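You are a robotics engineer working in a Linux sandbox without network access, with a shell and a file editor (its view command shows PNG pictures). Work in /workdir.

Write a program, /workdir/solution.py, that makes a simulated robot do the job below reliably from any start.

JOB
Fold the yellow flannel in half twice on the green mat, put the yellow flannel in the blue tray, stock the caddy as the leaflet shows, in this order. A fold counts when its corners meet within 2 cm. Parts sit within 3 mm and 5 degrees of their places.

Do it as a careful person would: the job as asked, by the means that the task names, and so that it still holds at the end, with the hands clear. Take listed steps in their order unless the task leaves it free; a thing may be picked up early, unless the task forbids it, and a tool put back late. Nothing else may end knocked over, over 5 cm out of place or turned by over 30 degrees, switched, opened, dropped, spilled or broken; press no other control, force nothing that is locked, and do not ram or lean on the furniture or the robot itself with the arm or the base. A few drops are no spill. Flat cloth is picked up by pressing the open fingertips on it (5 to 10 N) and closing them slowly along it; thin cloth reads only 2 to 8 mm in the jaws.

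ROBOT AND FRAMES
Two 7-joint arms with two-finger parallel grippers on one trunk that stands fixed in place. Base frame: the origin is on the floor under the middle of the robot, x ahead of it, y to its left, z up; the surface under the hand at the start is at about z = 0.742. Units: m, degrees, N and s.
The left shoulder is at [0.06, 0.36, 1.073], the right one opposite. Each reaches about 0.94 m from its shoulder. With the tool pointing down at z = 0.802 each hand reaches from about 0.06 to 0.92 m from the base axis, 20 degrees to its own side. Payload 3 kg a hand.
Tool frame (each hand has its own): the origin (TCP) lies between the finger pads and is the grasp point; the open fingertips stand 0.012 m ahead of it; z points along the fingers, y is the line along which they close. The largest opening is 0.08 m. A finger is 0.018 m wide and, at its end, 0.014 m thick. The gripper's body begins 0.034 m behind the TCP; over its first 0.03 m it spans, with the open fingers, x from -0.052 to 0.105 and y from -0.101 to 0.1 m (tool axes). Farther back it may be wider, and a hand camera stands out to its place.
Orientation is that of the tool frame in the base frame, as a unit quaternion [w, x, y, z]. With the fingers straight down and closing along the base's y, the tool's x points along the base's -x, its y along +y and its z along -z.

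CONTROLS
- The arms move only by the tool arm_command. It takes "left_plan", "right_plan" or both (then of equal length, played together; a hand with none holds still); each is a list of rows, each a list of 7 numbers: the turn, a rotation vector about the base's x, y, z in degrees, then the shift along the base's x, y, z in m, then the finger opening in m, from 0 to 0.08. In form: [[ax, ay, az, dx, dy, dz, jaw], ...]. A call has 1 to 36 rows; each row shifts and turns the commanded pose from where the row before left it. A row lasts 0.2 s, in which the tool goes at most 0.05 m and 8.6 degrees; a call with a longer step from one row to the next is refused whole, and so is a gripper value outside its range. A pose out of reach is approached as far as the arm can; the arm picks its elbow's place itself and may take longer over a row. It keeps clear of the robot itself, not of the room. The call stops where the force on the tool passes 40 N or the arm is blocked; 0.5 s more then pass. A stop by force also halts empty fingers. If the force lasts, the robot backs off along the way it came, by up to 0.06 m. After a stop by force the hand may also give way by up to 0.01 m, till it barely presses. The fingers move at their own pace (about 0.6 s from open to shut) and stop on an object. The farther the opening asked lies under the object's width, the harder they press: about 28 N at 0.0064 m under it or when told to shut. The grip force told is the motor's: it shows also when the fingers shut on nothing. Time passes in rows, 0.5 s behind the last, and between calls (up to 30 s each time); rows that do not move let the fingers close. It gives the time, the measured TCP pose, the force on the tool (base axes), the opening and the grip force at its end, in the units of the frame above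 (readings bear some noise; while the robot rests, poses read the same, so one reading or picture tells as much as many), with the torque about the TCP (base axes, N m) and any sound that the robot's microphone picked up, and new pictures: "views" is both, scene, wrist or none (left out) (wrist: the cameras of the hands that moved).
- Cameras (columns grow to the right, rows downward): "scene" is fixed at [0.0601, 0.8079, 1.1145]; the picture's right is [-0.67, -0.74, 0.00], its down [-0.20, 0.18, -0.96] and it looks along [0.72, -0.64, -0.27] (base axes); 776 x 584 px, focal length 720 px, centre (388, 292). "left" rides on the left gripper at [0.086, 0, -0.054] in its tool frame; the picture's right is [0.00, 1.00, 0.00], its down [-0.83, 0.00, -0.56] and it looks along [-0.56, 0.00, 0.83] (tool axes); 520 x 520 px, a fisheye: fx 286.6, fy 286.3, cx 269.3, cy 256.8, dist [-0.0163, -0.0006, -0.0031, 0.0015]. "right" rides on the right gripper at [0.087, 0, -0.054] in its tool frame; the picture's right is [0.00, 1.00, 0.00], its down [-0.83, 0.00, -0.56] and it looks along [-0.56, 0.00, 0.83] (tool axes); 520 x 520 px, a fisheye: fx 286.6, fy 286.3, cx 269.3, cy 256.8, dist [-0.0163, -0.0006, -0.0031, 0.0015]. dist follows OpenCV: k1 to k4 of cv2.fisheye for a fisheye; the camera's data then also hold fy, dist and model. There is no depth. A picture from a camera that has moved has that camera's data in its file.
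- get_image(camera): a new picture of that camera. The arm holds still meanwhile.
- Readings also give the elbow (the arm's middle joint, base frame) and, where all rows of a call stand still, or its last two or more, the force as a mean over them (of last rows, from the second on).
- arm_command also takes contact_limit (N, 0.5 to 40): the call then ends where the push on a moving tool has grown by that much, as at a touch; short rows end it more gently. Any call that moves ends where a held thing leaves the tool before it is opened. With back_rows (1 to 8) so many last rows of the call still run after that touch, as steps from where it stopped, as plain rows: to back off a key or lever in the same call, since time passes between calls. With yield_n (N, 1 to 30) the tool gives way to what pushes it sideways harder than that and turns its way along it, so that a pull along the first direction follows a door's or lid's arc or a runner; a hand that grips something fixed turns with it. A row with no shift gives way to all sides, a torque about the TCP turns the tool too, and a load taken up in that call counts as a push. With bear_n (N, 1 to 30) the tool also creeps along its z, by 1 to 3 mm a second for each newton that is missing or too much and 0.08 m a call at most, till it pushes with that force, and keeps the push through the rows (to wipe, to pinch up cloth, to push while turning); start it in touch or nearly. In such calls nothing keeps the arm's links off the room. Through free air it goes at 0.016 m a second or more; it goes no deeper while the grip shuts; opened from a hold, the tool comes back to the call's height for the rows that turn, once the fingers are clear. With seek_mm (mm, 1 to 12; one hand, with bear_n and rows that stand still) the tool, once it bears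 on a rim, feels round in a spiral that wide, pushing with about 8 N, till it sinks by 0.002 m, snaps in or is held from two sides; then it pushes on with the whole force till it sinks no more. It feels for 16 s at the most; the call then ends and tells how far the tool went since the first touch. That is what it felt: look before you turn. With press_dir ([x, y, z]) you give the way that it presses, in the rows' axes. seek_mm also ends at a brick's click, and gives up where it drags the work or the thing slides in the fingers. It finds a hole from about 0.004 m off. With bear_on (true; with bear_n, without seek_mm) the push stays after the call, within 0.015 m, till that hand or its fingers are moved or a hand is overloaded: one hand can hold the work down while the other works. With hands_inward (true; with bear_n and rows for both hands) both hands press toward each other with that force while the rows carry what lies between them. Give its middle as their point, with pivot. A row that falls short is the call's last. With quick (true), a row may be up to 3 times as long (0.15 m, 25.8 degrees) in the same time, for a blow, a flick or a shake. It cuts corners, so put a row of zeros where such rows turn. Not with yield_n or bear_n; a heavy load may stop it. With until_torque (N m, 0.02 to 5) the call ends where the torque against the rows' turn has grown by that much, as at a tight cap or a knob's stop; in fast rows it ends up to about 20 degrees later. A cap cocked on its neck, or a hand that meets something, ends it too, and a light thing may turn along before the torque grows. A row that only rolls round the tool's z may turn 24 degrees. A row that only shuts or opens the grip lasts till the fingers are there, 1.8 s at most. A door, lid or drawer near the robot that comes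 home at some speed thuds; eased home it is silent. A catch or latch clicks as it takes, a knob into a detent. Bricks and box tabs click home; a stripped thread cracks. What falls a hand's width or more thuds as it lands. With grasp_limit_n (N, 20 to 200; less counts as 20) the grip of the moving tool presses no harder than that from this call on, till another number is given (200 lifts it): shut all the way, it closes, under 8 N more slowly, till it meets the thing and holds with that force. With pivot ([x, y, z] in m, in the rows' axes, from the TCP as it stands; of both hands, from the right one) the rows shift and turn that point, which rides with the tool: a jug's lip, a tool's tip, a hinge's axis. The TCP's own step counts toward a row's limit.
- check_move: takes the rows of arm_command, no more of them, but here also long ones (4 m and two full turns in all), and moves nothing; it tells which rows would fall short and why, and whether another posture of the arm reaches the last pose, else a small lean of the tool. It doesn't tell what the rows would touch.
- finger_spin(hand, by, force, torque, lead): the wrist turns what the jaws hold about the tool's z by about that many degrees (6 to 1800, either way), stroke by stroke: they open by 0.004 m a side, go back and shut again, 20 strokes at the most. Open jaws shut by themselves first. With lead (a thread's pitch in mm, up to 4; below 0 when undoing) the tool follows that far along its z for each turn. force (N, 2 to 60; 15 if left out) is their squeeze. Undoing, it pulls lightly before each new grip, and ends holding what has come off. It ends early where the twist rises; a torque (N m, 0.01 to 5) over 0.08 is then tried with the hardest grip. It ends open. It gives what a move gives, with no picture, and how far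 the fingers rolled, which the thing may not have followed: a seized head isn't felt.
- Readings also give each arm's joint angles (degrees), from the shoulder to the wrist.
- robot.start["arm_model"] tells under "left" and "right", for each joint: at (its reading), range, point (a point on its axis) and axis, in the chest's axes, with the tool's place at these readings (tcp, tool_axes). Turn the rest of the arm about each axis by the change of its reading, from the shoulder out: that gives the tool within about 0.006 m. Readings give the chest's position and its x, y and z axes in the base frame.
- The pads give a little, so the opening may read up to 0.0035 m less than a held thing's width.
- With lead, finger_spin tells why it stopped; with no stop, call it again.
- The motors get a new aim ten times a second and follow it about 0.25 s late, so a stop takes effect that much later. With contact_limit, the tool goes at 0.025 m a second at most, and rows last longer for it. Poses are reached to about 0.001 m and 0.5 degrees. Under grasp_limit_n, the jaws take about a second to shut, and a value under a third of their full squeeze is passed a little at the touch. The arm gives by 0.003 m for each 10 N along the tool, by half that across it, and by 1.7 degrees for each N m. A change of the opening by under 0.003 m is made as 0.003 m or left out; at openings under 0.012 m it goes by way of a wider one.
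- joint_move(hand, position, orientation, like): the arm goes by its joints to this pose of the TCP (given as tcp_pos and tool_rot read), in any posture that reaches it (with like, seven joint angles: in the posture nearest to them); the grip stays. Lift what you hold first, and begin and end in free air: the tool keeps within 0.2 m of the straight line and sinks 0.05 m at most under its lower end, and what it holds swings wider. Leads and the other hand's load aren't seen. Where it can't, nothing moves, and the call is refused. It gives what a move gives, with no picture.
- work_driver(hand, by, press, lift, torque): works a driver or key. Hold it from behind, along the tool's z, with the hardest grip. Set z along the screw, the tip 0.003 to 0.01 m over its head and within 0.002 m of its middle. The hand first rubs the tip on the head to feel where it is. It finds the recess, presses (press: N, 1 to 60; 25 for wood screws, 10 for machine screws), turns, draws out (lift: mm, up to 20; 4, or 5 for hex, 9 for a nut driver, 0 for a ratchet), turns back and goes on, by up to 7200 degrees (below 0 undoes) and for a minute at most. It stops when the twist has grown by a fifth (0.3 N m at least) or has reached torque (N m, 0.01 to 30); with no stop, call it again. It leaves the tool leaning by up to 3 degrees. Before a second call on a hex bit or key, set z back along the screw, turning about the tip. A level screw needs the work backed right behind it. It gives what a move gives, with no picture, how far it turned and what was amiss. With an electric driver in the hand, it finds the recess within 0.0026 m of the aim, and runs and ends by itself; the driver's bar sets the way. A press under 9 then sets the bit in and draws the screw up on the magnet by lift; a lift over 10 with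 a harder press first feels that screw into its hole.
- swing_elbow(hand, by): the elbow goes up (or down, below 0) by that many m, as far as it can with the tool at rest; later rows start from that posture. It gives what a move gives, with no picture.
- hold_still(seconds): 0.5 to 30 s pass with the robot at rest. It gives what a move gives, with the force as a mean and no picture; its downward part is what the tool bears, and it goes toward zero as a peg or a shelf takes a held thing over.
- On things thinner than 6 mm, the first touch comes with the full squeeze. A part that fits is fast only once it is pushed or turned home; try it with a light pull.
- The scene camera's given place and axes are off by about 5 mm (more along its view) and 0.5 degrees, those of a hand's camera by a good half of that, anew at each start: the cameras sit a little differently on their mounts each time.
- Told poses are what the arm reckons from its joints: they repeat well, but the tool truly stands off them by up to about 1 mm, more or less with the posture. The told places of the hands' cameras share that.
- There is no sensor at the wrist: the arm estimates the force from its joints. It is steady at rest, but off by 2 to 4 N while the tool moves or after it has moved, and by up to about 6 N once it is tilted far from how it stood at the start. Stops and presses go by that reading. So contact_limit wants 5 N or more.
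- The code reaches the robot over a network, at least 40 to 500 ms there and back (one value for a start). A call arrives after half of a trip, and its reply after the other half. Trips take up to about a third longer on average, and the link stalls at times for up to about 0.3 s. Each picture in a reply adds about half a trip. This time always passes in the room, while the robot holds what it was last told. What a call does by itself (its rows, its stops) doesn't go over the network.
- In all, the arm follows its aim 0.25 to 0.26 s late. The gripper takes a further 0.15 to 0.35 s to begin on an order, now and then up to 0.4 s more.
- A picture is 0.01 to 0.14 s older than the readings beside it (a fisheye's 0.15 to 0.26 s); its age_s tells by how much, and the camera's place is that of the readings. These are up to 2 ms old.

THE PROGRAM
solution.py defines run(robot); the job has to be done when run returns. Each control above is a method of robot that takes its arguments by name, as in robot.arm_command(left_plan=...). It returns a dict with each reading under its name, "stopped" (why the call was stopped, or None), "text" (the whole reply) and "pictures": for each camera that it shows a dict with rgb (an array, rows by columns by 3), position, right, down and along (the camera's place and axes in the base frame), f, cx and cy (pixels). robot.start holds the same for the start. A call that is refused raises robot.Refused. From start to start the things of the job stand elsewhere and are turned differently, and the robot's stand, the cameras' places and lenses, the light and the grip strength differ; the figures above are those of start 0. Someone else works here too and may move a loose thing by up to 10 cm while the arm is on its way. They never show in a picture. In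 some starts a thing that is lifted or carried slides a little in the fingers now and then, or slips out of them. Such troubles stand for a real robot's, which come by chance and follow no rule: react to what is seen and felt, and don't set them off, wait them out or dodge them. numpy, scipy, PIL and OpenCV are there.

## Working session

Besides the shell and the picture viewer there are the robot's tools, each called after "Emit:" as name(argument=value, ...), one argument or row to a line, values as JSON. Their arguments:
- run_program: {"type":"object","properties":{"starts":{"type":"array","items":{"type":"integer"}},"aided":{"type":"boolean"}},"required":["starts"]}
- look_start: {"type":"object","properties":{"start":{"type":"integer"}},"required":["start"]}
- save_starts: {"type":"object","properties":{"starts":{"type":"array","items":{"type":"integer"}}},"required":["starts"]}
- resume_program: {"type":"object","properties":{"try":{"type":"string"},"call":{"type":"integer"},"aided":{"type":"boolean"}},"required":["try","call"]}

Start 0 reads:
clock: 0.0
left_tcp_pos: [0.4658, 0.2937, 1.0561]
left_tool_rot: [0.001, 0.002, 1.0, 0.001]
left_ft_force: [0.0, 0.0, 0.0]
left_torque: [0.0, 0.0, 0.0]
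left_gripper_width: 0.08
left_gripper_force: 0.1
left_joint angles: [4.0, -22.9, 5.1, 144.8, 2.2, 58.0, 7.3]
left_elbow: [0.0121, 0.356, 1.3959]
right_tcp_pos: [0.6575, -0.2303, 1.0754]
right_tool_rot: [0.0, 0.001, 1.0, 0.0]
right_ft_force: [0.0, 0.0, 0.0]
right_torque: [0.0, 0.0, 0.0]
right_gripper_width: 0.08
right_gripper_force: 0.0
right_joint angles: [7.8, 10.8, 4.8, 104.0, -1.0, 65.2, 13.0]
right_elbow: [0.198, -0.334, 1.3679]
chest position: [0.0001, -0.0001, 1.0731]
chest axes: [[1.0, -0.0004, 0.0], [0.0004, 1.0, 0.0], [0.0, 0.0, 1.0]]
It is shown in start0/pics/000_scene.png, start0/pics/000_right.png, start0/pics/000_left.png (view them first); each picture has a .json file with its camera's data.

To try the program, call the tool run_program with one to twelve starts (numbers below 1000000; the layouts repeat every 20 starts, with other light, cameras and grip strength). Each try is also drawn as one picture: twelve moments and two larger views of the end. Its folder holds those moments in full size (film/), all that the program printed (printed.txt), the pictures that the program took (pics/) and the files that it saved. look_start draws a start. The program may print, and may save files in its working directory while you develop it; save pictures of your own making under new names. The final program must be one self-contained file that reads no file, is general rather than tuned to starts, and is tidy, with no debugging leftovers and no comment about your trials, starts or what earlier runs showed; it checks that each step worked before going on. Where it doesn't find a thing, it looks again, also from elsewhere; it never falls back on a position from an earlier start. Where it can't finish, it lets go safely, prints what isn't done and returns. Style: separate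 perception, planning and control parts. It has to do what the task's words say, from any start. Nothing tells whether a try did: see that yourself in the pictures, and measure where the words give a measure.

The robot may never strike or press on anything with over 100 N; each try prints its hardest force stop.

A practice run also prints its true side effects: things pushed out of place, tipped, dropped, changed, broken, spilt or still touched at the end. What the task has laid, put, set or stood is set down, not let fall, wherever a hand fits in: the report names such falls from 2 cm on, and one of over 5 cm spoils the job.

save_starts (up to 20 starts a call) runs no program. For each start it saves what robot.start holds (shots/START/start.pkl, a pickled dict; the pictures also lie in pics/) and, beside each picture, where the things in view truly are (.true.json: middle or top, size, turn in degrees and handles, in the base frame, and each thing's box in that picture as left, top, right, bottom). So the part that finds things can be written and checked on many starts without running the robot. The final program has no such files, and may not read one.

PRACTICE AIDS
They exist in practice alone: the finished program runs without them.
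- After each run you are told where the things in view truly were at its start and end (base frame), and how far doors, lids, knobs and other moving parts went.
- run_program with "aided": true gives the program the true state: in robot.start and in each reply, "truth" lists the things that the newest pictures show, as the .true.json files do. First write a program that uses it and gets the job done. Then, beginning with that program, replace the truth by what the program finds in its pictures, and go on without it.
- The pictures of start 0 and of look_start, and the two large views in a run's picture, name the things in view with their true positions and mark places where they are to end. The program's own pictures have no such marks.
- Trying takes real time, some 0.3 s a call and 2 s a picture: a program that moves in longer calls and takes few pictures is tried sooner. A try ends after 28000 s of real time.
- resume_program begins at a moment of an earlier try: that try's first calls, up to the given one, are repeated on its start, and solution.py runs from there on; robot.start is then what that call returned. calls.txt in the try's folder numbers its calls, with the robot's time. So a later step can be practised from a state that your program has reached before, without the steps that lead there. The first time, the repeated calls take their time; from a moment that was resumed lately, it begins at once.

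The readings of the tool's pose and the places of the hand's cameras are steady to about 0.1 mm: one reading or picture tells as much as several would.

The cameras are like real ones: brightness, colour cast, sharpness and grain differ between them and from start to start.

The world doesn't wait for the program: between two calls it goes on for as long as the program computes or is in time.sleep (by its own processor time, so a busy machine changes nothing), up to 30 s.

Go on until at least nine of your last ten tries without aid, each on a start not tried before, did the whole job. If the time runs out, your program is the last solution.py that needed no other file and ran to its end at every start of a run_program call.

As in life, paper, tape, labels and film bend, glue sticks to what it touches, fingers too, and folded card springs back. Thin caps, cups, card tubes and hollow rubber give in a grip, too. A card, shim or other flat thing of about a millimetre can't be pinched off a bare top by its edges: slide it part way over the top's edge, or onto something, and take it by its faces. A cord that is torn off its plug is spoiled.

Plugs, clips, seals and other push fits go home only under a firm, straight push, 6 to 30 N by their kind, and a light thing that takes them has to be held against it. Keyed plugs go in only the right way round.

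```bash
cd /workdir; ls -laR . | head -50; for f in start0/pics/*.json; do echo $f; cat $f; echo; done; nproc; free -g; python3 -c "import sys, numpy, scipy, cv2; print(sys.version, numpy.__version__, scipy.__version__, cv2.__version__)"
```

```text
.:
total 16
drwxr-xr-x  4 agent agent 4096 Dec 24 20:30 .
drwxr-xr-x 22 root  root  4096 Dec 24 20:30 ..
drwxr-xr-x  2 agent agent 4096 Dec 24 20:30 pics
drwxr-xr-x  3 agent agent 4096 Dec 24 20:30 start0

./pics:
total 8
drwxr-xr-x 2 agent agent 4096 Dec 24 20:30 .
drwxr-xr-x 4 agent agent 4096 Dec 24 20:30 ..

./start0:
total 12
drwxr-xr-x 3 agent agent 4096 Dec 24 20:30 .
drwxr-xr-x 4 agent agent 4096 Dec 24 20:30 ..
drwxr-xr-x 2 agent agent 4096 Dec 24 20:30 pics

./start0/pics:
total 1472
drwxr-xr-x 2 agent agent   4096 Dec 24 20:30 .
drwxr-xr-x 3 agent agent   4096 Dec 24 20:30 ..
-rw-r--r-- 1 agent agent    273 Jan  1  1970 000_left.json
-rw-r--r-- 1 agent agent 414110 Jan  1  1970 000_left.png
-rw-r--r-- 1 agent agent    276 Jan  1  1970 000_right.json
-rw-r--r-- 1 agent agent 329049 Jan  1  1970 000_right.png
-rw-r--r-- 1 agent agent    197 Jan  1  1970 000_scene.json
-rw-r--r-- 1 agent agent 734380 Jan  1  1970 000_scene.png
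start0/pics/000_left.json
{"position": [0.3801, 0.2929, 1.1104], "right": [0.0051, 1.0, 0.0012], "down": [0.8258, -0.0049, 0.5639], "along": [0.564, -0.0019, -0.8259], "f": 286.6, "cx": 269.3, "cy": 256.8, "fy": 286.3, "dist": [-0.0163, -0.0006, -0.0031, 0.0015], "model": "fisheye", "age_s": 0.242}
start0/pics/000_right.json
{"position": [0.5702, -0.2306, 1.1284], "right": [0.0026, 1.0, -0.0014], "down": [0.8268, -0.0013, 0.5627], "along": [0.5627, -0.0026, -0.8268], "f": 286.6, "cx": 269.3, "cy": 256.8, "fy": 286.3, "dist": [-0.0163, -0.0006, -0.0031, 0.0015], "model": "fisheye", "age_s": 0.238}
start0/pics/000_scene.json
{"position": [0.0601, 0.8079, 1.1145], "right": [-0.6682, -0.744, 0.0], "down": [-0.2022, 0.1816, -0.9624], "along": [0.716, -0.6431, -0.2718], "f": 719.6, "cx": 388.0, "cy": 292.0, "age_s": 0.038}
2
               total        used        free      shared  buff/cache   available
Mem:               3           0           3           0           0           3
Swap:              0           0           0
3.13.15 (main, Aug  5 2026, 12:25:43) [GCC 15.3.0] 2.3.5 1.16.1 4.12.0
```

View /workdir/start0/pics/000_scene.png

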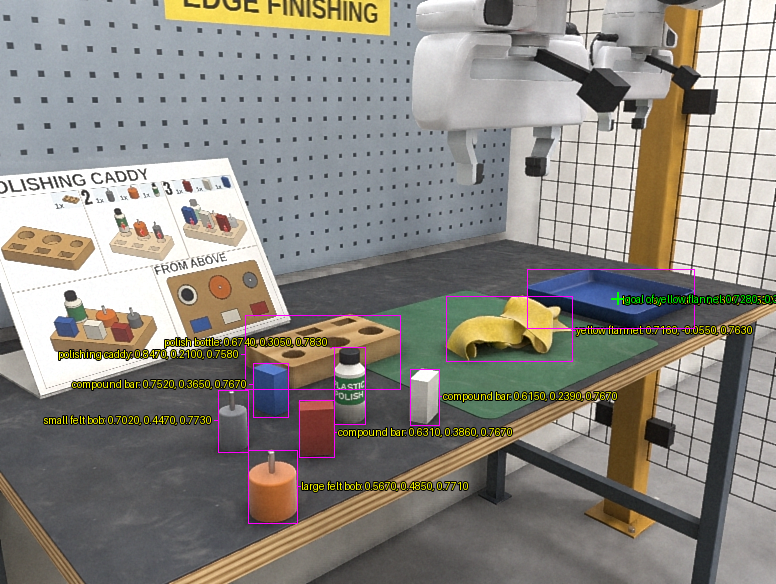

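View /workdir/start0/pics/000_right.png

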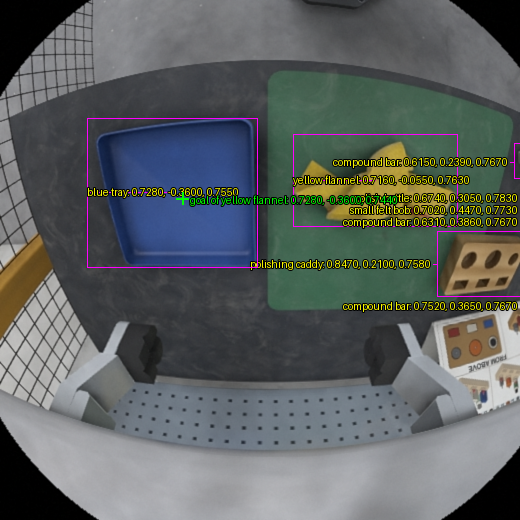

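View /workdir/start0/pics/000_left.png

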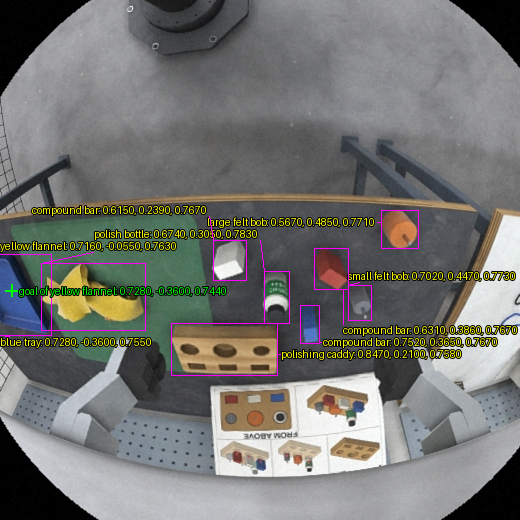

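Emit:
save_starts(
  starts=[0,1,2,3,4,5,6,7,8,9,10,11,12,13,14,15,16,17,18,19],
)

```text
shots/0: start.pkl, pics/000_scene.true.json, pics/000_right.true.json, pics/000_left.true.json
shots/1: start.pkl, pics/000_scene.true.json, pics/000_right.true.json, pics/000_left.true.json
shots/2: start.pkl, pics/000_scene.true.json, pics/000_right.true.json, pics/000_left.true.json
shots/3: start.pkl, pics/000_scene.true.json, pics/000_right.true.json, pics/000_left.true.json
shots/4: start.pkl, pics/000_scene.true.json, pics/000_right.true.json, pics/000_left.true.json
shots/5: start.pkl, pics/000_scene.true.json, pics/000_right.true.json, pics/000_left.true.json
shots/6: start.pkl, pics/000_scene.true.json, pics/000_right.true.json, pics/000_left.true.json
shots/7: start.pkl, pics/000_scene.true.json, pics/000_right.true.json, pics/000_left.true.json
shots/8: start.pkl, pics/000_scene.true.json, pics/000_right.true.json, pics/000_left.true.json
shots/9: start.pkl, pics/000_scene.true.json, pics/000_right.true.json, pics/000_left.true.json
shots/10: start.pkl, pics/000_scene.true.json, pics/000_right.true.json, pics/000_left.true.json
shots/11: start.pkl, pics/000_scene.true.json, pics/000_right.true.json, pics/000_left.true.json
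shots/12: start.pkl, pics/000_scene.true.json, pics/000_right.true.json, pics/000_left.true.json
shots/13: start.pkl, pics/000_scene.true.json, pics/000_right.true.json, pics/000_left.true.json
shots/14: start.pkl, pics/000_scene.true.json, pics/000_right.true.json, pics/000_left.true.json
shots/15: start.pkl, pics/000_scene.true.json, pics/000_right.true.json, pics/000_left.true.json
shots/16: start.pkl, pics/000_scene.true.json, pics/000_right.true.json, pics/000_left.true.json
shots/17: start.pkl, pics/000_scene.true.json, pics/000_right.true.json, pics/000_left.true.json
shots/18: start.pkl, pics/000_scene.true.json, pics/000_right.true.json, pics/000_left.true.json
shots/19: start.pkl, pics/000_scene.true.json, pics/000_right.true.json, pics/000_left.true.json
```

```bash
cd /workdir; ls -R shots/0; cat shots/0/pics/000_scene.true.json; echo; cat shots/0/pics/000_left.true.json; python3 -c "
import pickle
d=pickle.load(open('shots/0/start.pkl','rb'))
for k,v in d.items():
    if k=='pictures':
        for c,p in v.items(): print(c,{a:(b if a!='rgb' else b.shape) for a,b in p.items()})
    else: print(k,':',v)
"; pip list 2>/dev/null
```

```text
shots/0:
pics
start.pkl

shots/0/pics:
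000_left.json
000_left.png
000_left.true.json
000_right.json
000_right.png
000_right.true.json
000_scene.json
000_scene.png
000_scene.true.json
{"time_s": 0.0, "things": [{"name": "yellow flannel", "centre": [0.716, -0.055, 0.763], "corners": [[0.677, -0.169, 0.743], [0.724, -0.193, 0.743], [0.751, 0.056, 0.75], [0.703, 0.064, 0.754]], "top_z": 0.804, "own_corners": [[0.7, 0.059, 0.743], [0.766, -0.032, 0.745], [0.677, -0.169, 0.743], [0.727, -0.04, 0.784]], "lies_open": 0.2, "box": [446, 296, 572, 361]}, {"name": "green mat", "top": [0.758, -0.02, 0.742], "size": [0.42, 0.41], "yaw": -90.0}, {"name": "tray", "top": [0.728, -0.36, 0.744], "size": [0.211, 0.211], "yaw": -90.0}, {"name": "polishing caddy", "centre": [0.847, 0.21, 0.758], "size": [0.2, 0.12, 0.032], "yaw": 90.0, "tilt": 1, "foot_top_z": [0.74, 0.775], "box": [245, 315, 400, 389]}, {"name": "polish bottle", "centre": [0.674, 0.305, 0.783], "size": [0.036, 0.036, 0.086], "yaw": -44.0, "tilt": 0, "foot_top_z": [0.74, 0.826], "box": [334, 347, 365, 424]}, {"name": "large felt bob", "centre": [0.567, 0.485, 0.771], "size": [0.044, 0.044, 0.062], "yaw": -173.0, "tilt": 0, "foot_top_z": [0.74, 0.802], "box": [248, 450, 297, 523]}, {"name": "small felt bob", "centre": [0.702, 0.447, 0.773], "size": [0.03, 0.03, 0.066], "yaw": -116.0, "tilt": 0, "foot_top_z": [0.74, 0.806], "box": [218, 390, 248, 452]}, {"name": "compound bar", "centre": [0.615, 0.239, 0.767], "size": [0.036, 0.022, 0.055], "yaw": 113.0, "tilt": 0, "foot_top_z": [0.74, 0.795], "box": [410, 369, 439, 425]}, {"name": "compound bar", "centre": [0.631, 0.386, 0.767], "size": [0.036, 0.022, 0.055], "yaw": 55.0, "tilt": 0, "foot_top_z": [0.74, 0.795], "box": [299, 400, 334, 457]}, {"name": "compound bar", "centre": [0.752, 0.365, 0.767], "size": [0.036, 0.022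, 0.055], "yaw": 10.0, "tilt": 0, "foot_top_z": [0.74, 0.795], "box": [253, 363, 288, 417]}, {"name": "blue tray", "centre": [0.728, -0.36, 0.755], "size": [0.225, 0.225, 0.03], "yaw": -90.0, "tilt": 0, "foot_top_z": [0.74, 0.77], "box": [527, 269, 694, 328]}]}
{"time_s": 0.0, "things": [{"name": "yellow flannel", "centre": [0.716, -0.055, 0.763], "corners": [[0.677, -0.169, 0.743], [0.724, -0.193, 0.743], [0.751, 0.056, 0.75], [0.703, 0.064, 0.754]], "top_z": 0.804, "own_corners": [[0.7, 0.059, 0.743], [0.766, -0.032, 0.745], [0.677, -0.169, 0.743], [0.727, -0.04, 0.784]], "lies_open": 0.2, "box": [41, 263, 145, 330]}, {"name": "green mat", "top": [0.758, -0.02, 0.742], "size": [0.42, 0.41], "yaw": -90.0}, {"name": "tray", "top": [0.728, -0.36, 0.744], "size": [0.211, 0.211], "yaw": -90.0}, {"name": "polishing caddy", "centre": [0.847, 0.21, 0.758], "size": [0.2, 0.12, 0.032], "yaw": 90.0, "tilt": 1, "foot_top_z": [0.74, 0.775], "box": [171, 323, 277, 375]}, {"name": "polish bottle", "centre": [0.674, 0.305, 0.783], "size": [0.036, 0.036, 0.086], "yaw": -44.0, "tilt": 0, "foot_top_z": [0.74, 0.826], "box": [264, 271, 289, 323]}, {"name": "large felt bob", "centre": [0.567, 0.485, 0.771], "size": [0.044, 0.044, 0.062], "yaw": -173.0, "tilt": 0, "foot_top_z": [0.74, 0.802], "box": [381, 210, 418, 248]}, {"name": "small felt bob", "centre": [0.702, 0.447, 0.773], "size": [0.03, 0.03, 0.066], "yaw": -116.0, "tilt": 0, "foot_top_z": [0.74, 0.806], "box": [348, 285, 371, 320]}, {"name": "compound bar", "centre": [0.615, 0.239, 0.767], "size": [0.036, 0.022, 0.055], "yaw": 113.0, "tilt": 0, "foot_top_z": [0.74, 0.795], "box": [213, 240, 246, 280]}, {"name": "compound bar", "centre": [0.631, 0.386, 0.767], "size": [0.036, 0.022, 0.055], "yaw": 55.0, "tilt": 0, "foot_top_z": [0.74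, 0.795], "box": [314, 248, 348, 289]}, {"name": "compound bar", "centre": [0.752, 0.365, 0.767], "size": [0.036, 0.022, 0.055], "yaw": 10.0, "tilt": 0, "foot_top_z": [0.74, 0.795], "box": [300, 305, 319, 343]}, {"name": "blue tray", "centre": [0.728, -0.36, 0.755], "size": [0.225, 0.225, 0.03], "yaw": -90.0, "tilt": 0, "foot_top_z": [0.74, 0.77], "box": [-33, 254, 51, 335]}]}stopped : None
text : clock: 0.0
left_tcp_pos: [0.4658, 0.2937, 1.0561]
left_tool_rot: [0.001, 0.002, 1.0, 0.001]
left_ft_force: [0.0, 0.0, 0.0]
left_torque: [0.0, 0.0, 0.0]
left_gripper_width: 0.08
left_gripper_force: 0.1
left_joint angles: [4.0, -22.9, 5.1, 144.8, 2.2, 58.0, 7.3]
left_elbow: [0.0121, 0.356, 1.3959]
right_tcp_pos: [0.6575, -0.2303, 1.0754]
right_tool_rot: [0.0, 0.001, 1.0, 0.0]
right_ft_force: [0.0, 0.0, 0.0]
right_torque: [0.0, 0.0, 0.0]
right_gripper_width: 0.08
right_gripper_force: 0.0
right_joint angles: [7.8, 10.8, 4.8, 104.0, -1.0, 65.2, 13.0]
right_elbow: [0.198, -0.334, 1.3679]
chest position: [0.0001, -0.0001, 1.0731]
chest axes: [[1.0, -0.0004, 0.0], [0.0004, 1.0, 0.0], [0.0, 0.0, 1.0]]
clock : 0.0
left_tcp_pos : [0.4658, 0.2937, 1.0561]
left_tool_rot : [0.001, 0.002, 1.0, 0.001]
left_ft_force : [0.0, 0.0, 0.0]
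left_torque : [0.0, 0.0, 0.0]
left_gripper_width : 0.08
left_gripper_force : 0.1
left_joint angles : [4.0, -22.9, 5.1, 144.8, 2.2, 58.0, 7.3]
left_elbow : [0.0121, 0.356, 1.3959]
right_tcp_pos : [0.6575, -0.2303, 1.0754]
right_tool_rot : [0.0, 0.001, 1.0, 0.0]
right_ft_force : [0.0, 0.0, 0.0]
right_torque : [0.0, 0.0, 0.0]
right_gripper_width : 0.08
right_gripper_force : 0.0
right_joint angles : [7.8, 10.8, 4.8, 104.0, -1.0, 65.2, 13.0]
right_elbow : [0.198, -0.334, 1.3679]
chest position : [0.0001, -0.0001, 1.0731]
chest axes : [[1.0, -0.0004, 0.0], [0.0004, 1.0, 0.0], [0.0, 0.0, 1.0]]
scene {'position': array([0.0601, 0.8079, 1.1145]), 'right': array([-0.6682, -0.744 ,  0.    ]), 'down': array([-0.2022,  0.1816, -0.9624]), 'along': array([ 0.716 , -0.6431, -0.2718]), 'f': 719.6, 'cx': 388.0, 'cy': 292.0, 'age_s': 0.038, 'rgb': (584, 776, 3)}
right {'position': array([ 0.5702, -0.2306,  1.1284]), 'right': array([ 0.0026,  1.    , -0.0014]), 'down': array([ 0.8268, -0.0013,  0.5627]), 'along': array([ 0.5627, -0.0026, -0.8268]), 'f': 286.6, 'cx': 269.3, 'cy': 256.8, 'fy': 286.3, 'dist': array([-0.0163, -0.0006, -0.0031,  0.0015]), 'model': 'fisheye', 'age_s': 0.238, 'rgb': (520, 520, 3)}
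left {'position': array([0.3801, 0.2929, 1.1104]), 'right': array([0.0051, 1.    , 0.0012]), 'down': array([ 0.8258, -0.0049,  0.5639]), 'along': array([ 0.564 , -0.0019, -0.8259]), 'f': 286.6, 'cx': 269.3, 'cy': 256.8, 'fy': 286.3, 'dist': array([-0.0163, -0.0006, -0.0031,  0.0015]), 'model': 'fisheye', 'age_s': 0.242, 'rgb': (520, 520, 3)}
arm_model : {'left': {'at': [3.97, -22.92, 5.1, 144.77, 2.18, 58.03, 7.33], 'range': [[-164.0, 164.0], [-99.0, 99.0], [-164.0, 164.0], [6.0, 174.0], [-164.0, 164.0], [-33.0, 179.0], [-209.0, 119.0]], 'point': [[0.06, 0.36, 0.0], [0.06, 0.36, 0.0], [-0.0628, 0.3685, 0.2911], [0.0122, 0.356, 0.3231], [0.3782, 0.3048, 0.19], [0.3782, 0.3048, 0.19], [0.4656, 0.2936, 0.0831]], 'axis': [[0.0, 0.0, -1.0], [0.0692, 0.9976, 0.0], [0.3885, -0.0269, -0.921], [0.1506, 0.988, 0.0346], [-0.8417, 0.1098, 0.5286], [0.1308, 0.9914, 0.0024], [-0.0014, -0.0022, 1.0]], 'slides': [False, False, False, False, False, False, False], 'tcp': [0.4658, 0.2938, -0.0169], 'tool_axes': [[-1.0, 0.0033, -0.0014], [0.0033, 1.0, 0.0022], [0.0014, 0.0022, -1.0]]}, 'right': {'at': [7.81, 10.82, 4.81, 103.96, -1.0, 65.24, 12.98], 'range': [[-164.0, 164.0], [-99.0, 99.0], [-164.0, 164.0], [6.0, 174.0], [-164.0, 164.0], [-33.0, 179.0], [-209.0, 119.0]], 'point': [[0.06, -0.36, 0.0], [0.06, -0.36, 0.0], [0.1188, -0.3519, 0.3104], [0.1978, -0.3341, 0.2949], [0.5717, -0.2496, 0.2092], [0.5717, -0.2496, 0.2092], [0.6575, -0.2299, 0.1022]], 'axis': [[0.0, 0.0, 1.0], [-0.1359, 0.9907, 0.0], [0.186, 0.0255, 0.9822], [-0.2169, 0.9761, 0.0157], [0.8851, 0.2035, -0.4185], [-0.2241, 0.9746, -0.0001], [0.0003, 0.0, -1.0]], 'slides': [False, False, False, False, False, False, False], 'tcp': [0.6575, -0.2299, 0.0022], 'tool_axes': [[-1.0, 0.0006, -0.0003], [0.0006, 1.0, 0.0], [0.0003, 0.0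, -1.0]]}}
```

```bash
cd /workdir; mkdir -p v; cat > mont.py <<'E'
import sys, pickle, numpy as np, cv2
from PIL import Image
def mont(ims, cols, scale=1.0):
    ims=[cv2.resize(i,None,fx=scale,fy=scale,interpolation=cv2.INTER_AREA if scale<1 else cv2.INTER_CUBIC) for i in ims]
    h=max(i.shape[0] for i in ims); w=max(i.shape[1] for i in ims)
    rows=(len(ims)+cols-1)//cols
    o=np.zeros((rows*h,cols*w,3),np.uint8)
    for k,i in enumerate(ims):
        if i.ndim==2: i=np.dstack([i]*3)
        o[(k//cols)*h:(k//cols)*h+i.shape[0],(k%cols)*w:(k%cols)*w+i.shape[1]]=i
    return o
def load(s): return pickle.load(open(f'/workdir/shots/{s}/start.pkl','rb'))
def save(n,a): Image.fromarray(a).save(n)
if __name__=='__main__':
    for g in range(0,20,6):
        ims=[]
        for s in range(g,min(20,g+6)):
            i=load(s)['pictures']['scene']['rgb'][130:].copy(); cv2.putText(i,str(s),(10,30),0,1,(255,0,0),2); ims.append(i)
        save(f'v/scene{g}.png',mont(ims,2))
E
python3 mont.py
```

```text
(no output)
```

View /workdir/v/scene0.png

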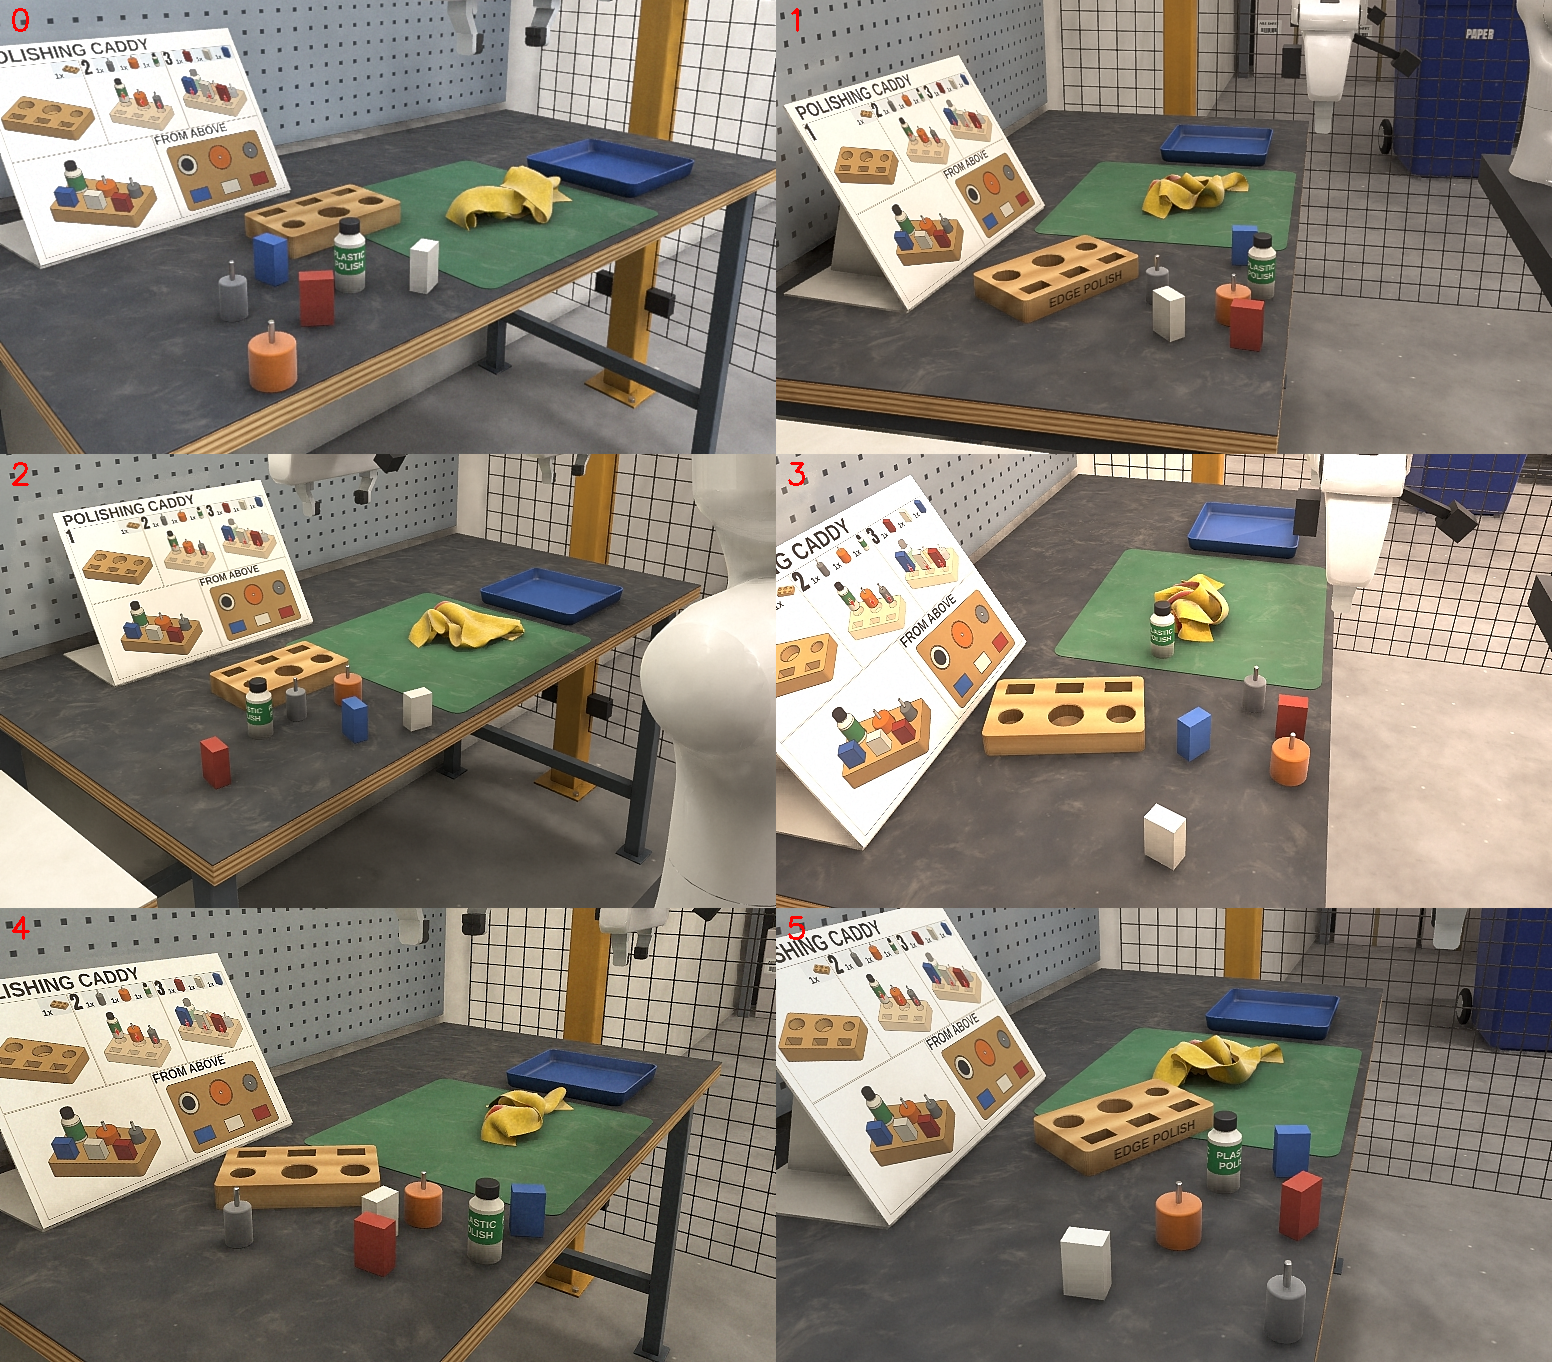

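View /workdir/v/scene6.png

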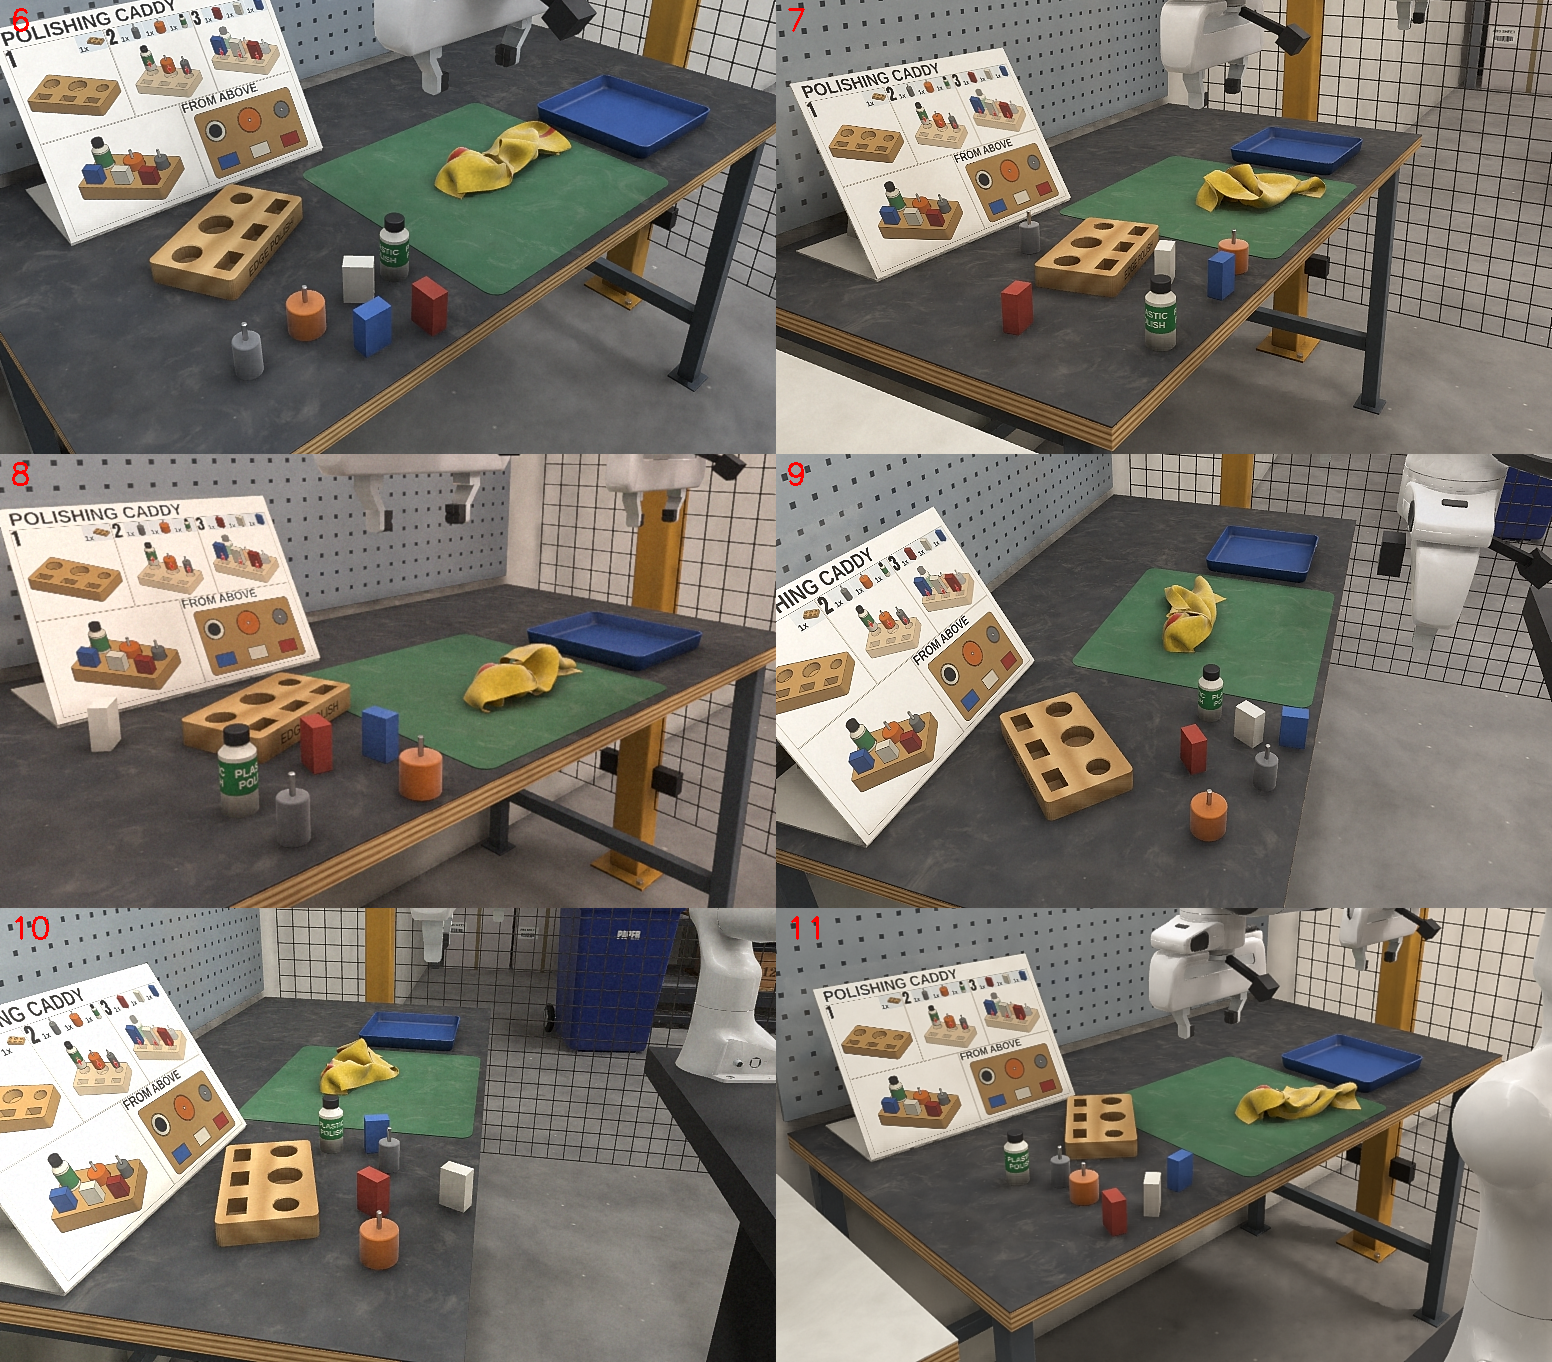

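```bash
cd /workdir; python3 -c "
import json,pickle,numpy as np
for s in range(20):
    d=pickle.load(open(f'shots/{s}/start.pkl','rb'))
    T={}
    th=json.load(open(f'shots/{s}/pics/000_scene.true.json'))['things']
    print('==',s,d['left_tcp_pos'],d['right_tcp_pos'],d['pictures']['scene']['position'])
    o=''
    for t in th:
        n=t['name']
        if n=='yellow flannel': print('  F',t['centre'],t['top_z'],t['lies_open'],t['own_corners'])
        elif n in('green mat',): o+=f' mat{t[\"top\"]}{t[\"size\"]}{t[\"yaw\"]}'
        elif n=='tray': pass
        elif n in ('polishing caddy','blue tray'): o+=f' {n[:5]}{t[\"centre\"]}{t[\"size\"]}{t[\"yaw\"]}'
        else: o+=f' {n[:3]}{t[\"centre\"][:2]}'
    print(o)
"
```

```text
== 0 [0.4658, 0.2937, 1.0561] [0.6575, -0.2303, 1.0754] [0.0601 0.8079 1.1145]
  F [0.716, -0.055, 0.763] 0.804 0.2 [[0.7, 0.059, 0.743], [0.766, -0.032, 0.745], [0.677, -0.169, 0.743], [0.727, -0.04, 0.784]]
 mat[0.758, -0.02, 0.742][0.42, 0.41]-90.0 polis[0.847, 0.21, 0.758][0.2, 0.12, 0.032]90.0 pol[0.674, 0.305] lar[0.567, 0.485] sma[0.702, 0.447] com[0.615, 0.239] com[0.631, 0.386] com[0.752, 0.365] blue [0.728, -0.36, 0.755][0.225, 0.225, 0.03]-90.0
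== 1 [0.5097, 0.3132, 0.9979] [0.5197, -0.1364, 1.0059] [0.5177 1.2858 1.2104]
  F [0.737, -0.068, 0.761] 0.799 0.22 [[0.763, 0.04, 0.743], [0.795, -0.071, 0.743], [0.637, -0.129, 0.745], [0.743, -0.106, 0.778]]
 mat[0.758, -0.07, 0.742][0.42, 0.41]-90.0 polis[0.856, 0.32, 0.756][0.2, 0.12, 0.032]-123.0 pol[0.579, 0.296] lar[0.609, 0.374] sma[0.713, 0.341] com[0.681, 0.428] com[0.585, 0.437] com[0.612, 0.193] blue [0.728, -0.41, 0.755][0.225, 0.225, 0.03]-90.0
== 2 [0.6548, 0.2373, 1.0815] [0.5727, -0.2029, 1.0701] [-0.0974  0.9777  1.3106]
  F [0.753, -0.175, 0.76] 0.8 0.22 [[0.768, -0.07, 0.743], [0.799, -0.175, 0.743], [0.661, -0.215, 0.743], [0.739, -0.171, 0.786]]
 mat[0.758, -0.12, 0.742][0.42, 0.41]-90.0 polis[0.839, 0.196, 0.756][0.2, 0.12, 0.032]87.0 pol[0.731, 0.328] lar[0.713, 0.167] sma[0.732, 0.258] com[0.579, 0.157] com[0.674, 0.448] com[0.624, 0.242] blue [0.728, -0.46, 0.755][0.225, 0.225, 0.03]-90.0
== 3 [0.5574, 0.17, 1.0085] [0.5921, -0.2468, 0.992] [0.5949 0.7844 1.2936]
  F [0.774, -0.187, 0.764] 0.812 0.19 [[0.724, -0.105, 0.743], [0.807, -0.16, 0.743], [0.736, -0.298, 0.748], [0.801, -0.217, 0.789]]
 mat[0.758, -0.22, 0.742][0.42, 0.41]-90.0 polis[0.876, 0.14, 0.756][0.2, 0.12, 0.032]16.0 pol[0.796, -0.055] lar[0.587, 0.169] sma[0.643, 0.046] com[0.702, 0.322] com[0.59, 0.096] com[0.705, 0.156] blue [0.728, -0.56, 0.755][0.225, 0.225, 0.03]-90.0
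== 4 [0.5782, 0.3717, 1.094] [0.5807, -0.1472, 1.0231] [0.2925 0.8629 1.1327]
  F [0.732, -0.138, 0.761] 0.791 0.21 [[0.688, -0.034, 0.743], [0.77, -0.1, 0.743], [0.679, -0.243, 0.743], [0.811, -0.171, 0.743]]
 mat[0.758, -0.07, 0.742][0.42, 0.41]-90.0 polis[0.858, 0.25, 0.756][0.2, 0.12, 0.032]39.0 pol[0.585, 0.264] lar[0.681, 0.235] sma[0.818, 0.395] com[0.696, 0.299] com[0.666, 0.35] com[0.57, 0.191] blue [0.728, -0.41, 0.755][0.225, 0.225, 0.03]-90.0
== 5 [0.4799, 0.2608, 1.0466] [0.6547, -0.2172, 1.0489] [0.5117 0.8614 1.135 ]
  F [0.768, -0.149, 0.762] 0.808 0.24 [[0.803, -0.043, 0.743], [0.824, -0.162, 0.743], [0.669, -0.216, 0.743], [0.761, -0.183, 0.783]]
 mat[0.758, -0.12, 0.742][0.42, 0.41]-90.0 polis[0.815, 0.106, 0.758][0.2, 0.12, 0.032]-121.0 pol[0.667, 0.193] lar[0.683, 0.304] sma[0.566, 0.4] com[0.734, 0.403] com[0.575, 0.253] com[0.602, 0.14] blue [0.728, -0.46, 0.755][0.225, 0.225, 0.03]-90.0
== 6 [0.5278, 0.3866, 1.076] [0.5425, -0.0229, 1.0911] [0.1318 0.8416 1.3055]
  F [0.763, 0.037, 0.759] 0.799 0.21 [[0.737, 0.154, 0.743], [0.808, 0.077, 0.743], [0.722, -0.068, 0.743], [0.803, 0.034, 0.751]]
 mat[0.758, 0.08, 0.742][0.42, 0.41]-90.0 polis[0.863, 0.469, 0.756][0.2, 0.12, 0.032]-61.0 pol[0.674, 0.347] lar[0.665, 0.49] sma[0.654, 0.575] com[0.667, 0.411] com[0.576, 0.382] com[0.593, 0.453]
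== 7 [0.6089, 0.2911, 1.0334] [0.4982, -0.1876, 1.0777] [0.1982 1.1375 1.2227]
  F [0.751, -0.152, 0.761] 0.808 0.24 [[0.78, -0.047, 0.743], [0.808, -0.159, 0.743], [0.64, -0.212, 0.744], [0.755, -0.175, 0.782]]
 mat[0.808, -0.12, 0.742][0.42, 0.41]-90.0 polis[0.823, 0.228, 0.756][0.2, 0.12, 0.032]-77.0 pol[0.628, 0.389] lar[0.646, 0.148] sma[0.944, 0.241] com[0.711, 0.234] com[0.801, 0.442] com[0.625, 0.231]
== 8 [0.5386, 0.257, 1.0296] [0.5696, -0.2112, 0.9972] [0.1051 0.677  1.0814]
  F [0.698, -0.112, 0.764] 0.802 0.19 [[0.664, 0.002, 0.743], [0.737, -0.081, 0.743], [0.678, -0.24, 0.743], [0.741, -0.109, 0.76]]
 mat[0.758, -0.07, 0.742][0.42, 0.41]-90.0 polis[0.823, 0.24, 0.757][0.2, 0.12, 0.032]-69.0 pol[0.662, 0.379] lar[0.571, 0.222] sma[0.582, 0.37] com[0.9, 0.422] com[0.689, 0.268] com[0.66, 0.199] blue [0.728, -0.41, 0.755][0.225, 0.225, 0.03]-90.0
== 9 [0.4463, 0.2743, 1.0232] [0.5966, -0.2466, 1.0594] [0.5225 0.9019 1.3368]
  F [0.804, -0.111, 0.761] 0.799 0.22 [[0.767, -0.013, 0.743], [0.846, -0.083, 0.748], [0.761, -0.23, 0.743], [0.828, -0.108, 0.769]]
 mat[0.758, -0.12, 0.742][0.42, 0.41]-90.0 polis[0.865, 0.307, 0.756][0.2, 0.12, 0.032]137.0 pol[0.698, 0.15] lar[0.644, 0.367] sma[0.592, 0.27] com[0.631, 0.188] com[0.692, 0.265] com[0.569, 0.176] blue [0.728, -0.46, 0.755][0.225, 0.225, 0.03]-90.0
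== 10 [0.6005, 0.2949, 1.0785] [0.5362, -0.1546, 1.075] [0.5368 0.9841 1.1723]
  F [0.809, -0.165, 0.759] 0.808 0.26 [[0.791, -0.049, 0.743], [0.863, -0.125, 0.743], [0.768, -0.283, 0.743], [0.779, -0.192, 0.782]]
 mat[0.758, -0.12, 0.742][0.42, 0.41]-90.0 polis[0.81, 0.317, 0.756][0.2, 0.12, 0.032]110.0 pol[0.765, 0.164] lar[0.643, 0.415] sma[0.667, 0.209] com[0.565, 0.288] com[0.668, 0.324] com[0.696, 0.155]
== 11 [0.5579, 0.2893, 1.0239] [0.5784, -0.1691, 1.0383] [-0.1635  1.0899  1.3536]
  F [0.675, -0.085, 0.761] 0.805 0.25 [[0.689, 0.032, 0.743], [0.724, -0.076, 0.743], [0.583, -0.177, 0.743], [0.752, -0.163, 0.746]]
 mat[0.758, -0.02, 0.742][0.42, 0.41]-90.0 polis[0.85, 0.25, 0.757][0.2, 0.12, 0.032]141.0 pol[0.804, 0.459] lar[0.688, 0.419] sma[0.75, 0.416] com[0.591, 0.369] com[0.592, 0.442] com[0.615, 0.287] blue [0.728, -0.36, 0.755][0.225, 0.225, 0.03]-90.0
== 12 [0.2669, 0.7251, 1.0623] [0.6711, -0.1205, 1.0332] [-0.274   1.2672  1.3104]
  F [0.698, 0.011, 0.764] 0.811 0.21 [[0.687, 0.113, 0.743], [0.742, 0.02, 0.743], [0.613, -0.076, 0.743], [0.706, -0.007, 0.792]]
 mat[0.758, 0.08, 0.742][0.42, 0.41]-90.0 polis[0.882, 0.484, 0.756][0.2, 0.12, 0.032]73.0 pol[0.741, 0.308] lar[0.662, 0.407] sma[0.738, 0.459] com[0.594, 0.477] com[0.645, 0.544] com[0.657, 0.34] blue [0.728, -0.26, 0.755][0.225, 0.225, 0.03]-90.0
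== 13 [0.4601, 0.319, 1.0609] [0.5053, -0.1249, 1.0933] [-0.0264  0.8662  1.094 ]
  F [0.696, -0.038, 0.762] 0.811 0.23 [[0.687, 0.071, 0.743], [0.742, -0.028, 0.743], [0.613, -0.114, 0.744], [0.718, -0.063, 0.794]]
 mat[0.758, 0.03, 0.742][0.42, 0.41]-90.0 polis[0.877, 0.317, 0.757][0.2, 0.12, 0.032]-168.0 pol[0.68, 0.305] lar[0.789, 0.476] sma[0.63, 0.586] com[0.632, 0.465] com[0.692, 0.465] com[0.616, 0.319]
== 14 [0.5985, 0.3106, 1.0828] [0.5005, -0.2367, 1.0046] [0.3485 0.7832 1.2047]
  F [0.741, -0.093, 0.762] 0.814 0.23 [[0.75, 0.027, 0.743], [0.796, -0.071, 0.743], [0.662, -0.182, 0.745], [0.743, -0.116, 0.799]]
 mat[0.758, -0.12, 0.742][0.42, 0.41]-90.0 polis[0.826, 0.248, 0.756][0.2, 0.12, 0.032]9.0 pol[0.678, 0.217] lar[0.595, 0.292] sma[0.669, 0.391] com[0.662, 0.29] com[0.672, 0.143] com[0.611, 0.104] blue [0.728, -0.46, 0.755][0.225, 0.225, 0.03]-90.0
== 15 [0.3364, 0.676, 1.0062] [0.618, -0.1574, 1.0548] [-0.0889  1.3307  1.1764]
  F [0.724, -0.11, 0.762] 0.813 0.22 [[0.686, -0.009, 0.743], [0.768, -0.091, 0.743], [0.675, -0.209, 0.743], [0.736, -0.141, 0.774]]
 mat[0.758, -0.07, 0.742][0.42, 0.41]-90.0 polis[0.813, 0.183, 0.757][0.2, 0.12, 0.032]38.0 pol[0.63, 0.37] lar[0.732, 0.488] sma[0.587, 0.226] com[0.654, 0.175] com[0.805, 0.33] com[0.736, 0.368] blue [0.728, -0.41, 0.755][0.225, 0.225, 0.03]-90.0
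== 16 [0.629, 0.2952, 1.0282] [0.6191, -0.2005, 1.0584] [-0.0625  0.9925  1.4824]
  F [0.71, -0.179, 0.763] 0.811 0.2 [[0.667, -0.08, 0.743], [0.755, -0.17, 0.743], [0.656, -0.277, 0.743], [0.766, -0.172, 0.773]]
 mat[0.758, -0.12, 0.742][0.42, 0.41]-90.0 polis[0.844, 0.282, 0.756][0.2, 0.12, 0.032]-105.0 pol[0.718, 0.316] lar[0.679, 0.244] sma[0.682, 0.125] com[0.593, 0.26] com[0.585, 0.2] com[0.796, 0.129] blue [0.728, -0.46, 0.755][0.225, 0.225, 0.03]-90.0
== 17 [0.4242, 0.3178, 1.0847] [0.5399, -0.0881, 0.9848] [0.6075 0.9561 1.2971]
  F [0.725, -0.003, 0.762] 0.8 0.22 [[0.748, 0.111, 0.743], [0.765, -0.02, 0.744], [0.655, -0.112, 0.743], [0.722, -0.035, 0.79]]
 mat[0.808, -0.02, 0.742][0.42, 0.41]-90.0 polis[0.848, 0.315, 0.756][0.2, 0.12, 0.032]-90.0 pol[0.695, 0.213] lar[0.627, 0.394] sma[0.633, 0.268] com[0.737, 0.423] com[0.649, 0.538] com[0.956, 0.318] blue [0.778, -0.36, 0.755][0.225, 0.225, 0.03]-90.0
== 18 [0.2903, 0.7112, 1.0012] [0.631, -0.1201, 1.0646] [-0.1725  1.7838  1.3004]
  F [0.767, -0.02, 0.76] 0.801 0.23 [[0.727, 0.087, 0.743], [0.807, 0.013, 0.743], [0.715, -0.131, 0.745], [0.785, -0.064, 0.77]]
 mat[0.758, 0.03, 0.742][0.42, 0.41]-90.0 polis[0.846, 0.4, 0.756][0.2, 0.12, 0.032]-158.0 pol[0.618, 0.456] lar[0.672, 0.578] sma[0.789, 0.572] com[0.79, 0.255] com[0.599, 0.284] com[0.676, 0.341] blue [0.728, -0.31, 0.755][0.225, 0.225, 0.03]-90.0
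== 19 [0.3007, 0.7037, 1.0044] [0.4056, -0.0606, 1.0895] [0.4075 1.1285 1.3831]
  F [0.696, -0.054, 0.76] 0.801 0.23 [[0.681, 0.059, 0.743], [0.749, -0.022, 0.743], [0.645, -0.166, 0.743], [0.757, -0.097, 0.743]]
 mat[0.758, -0.02, 0.742][0.42, 0.41]-90.0 polis[0.844, 0.327, 0.756][0.2, 0.12, 0.032]152.0 pol[0.639, 0.407] lar[0.644, 0.481] sma[0.582, 0.281] com[0.712, 0.517] com[0.768, 0.477] com[0.676, 0.274]
```

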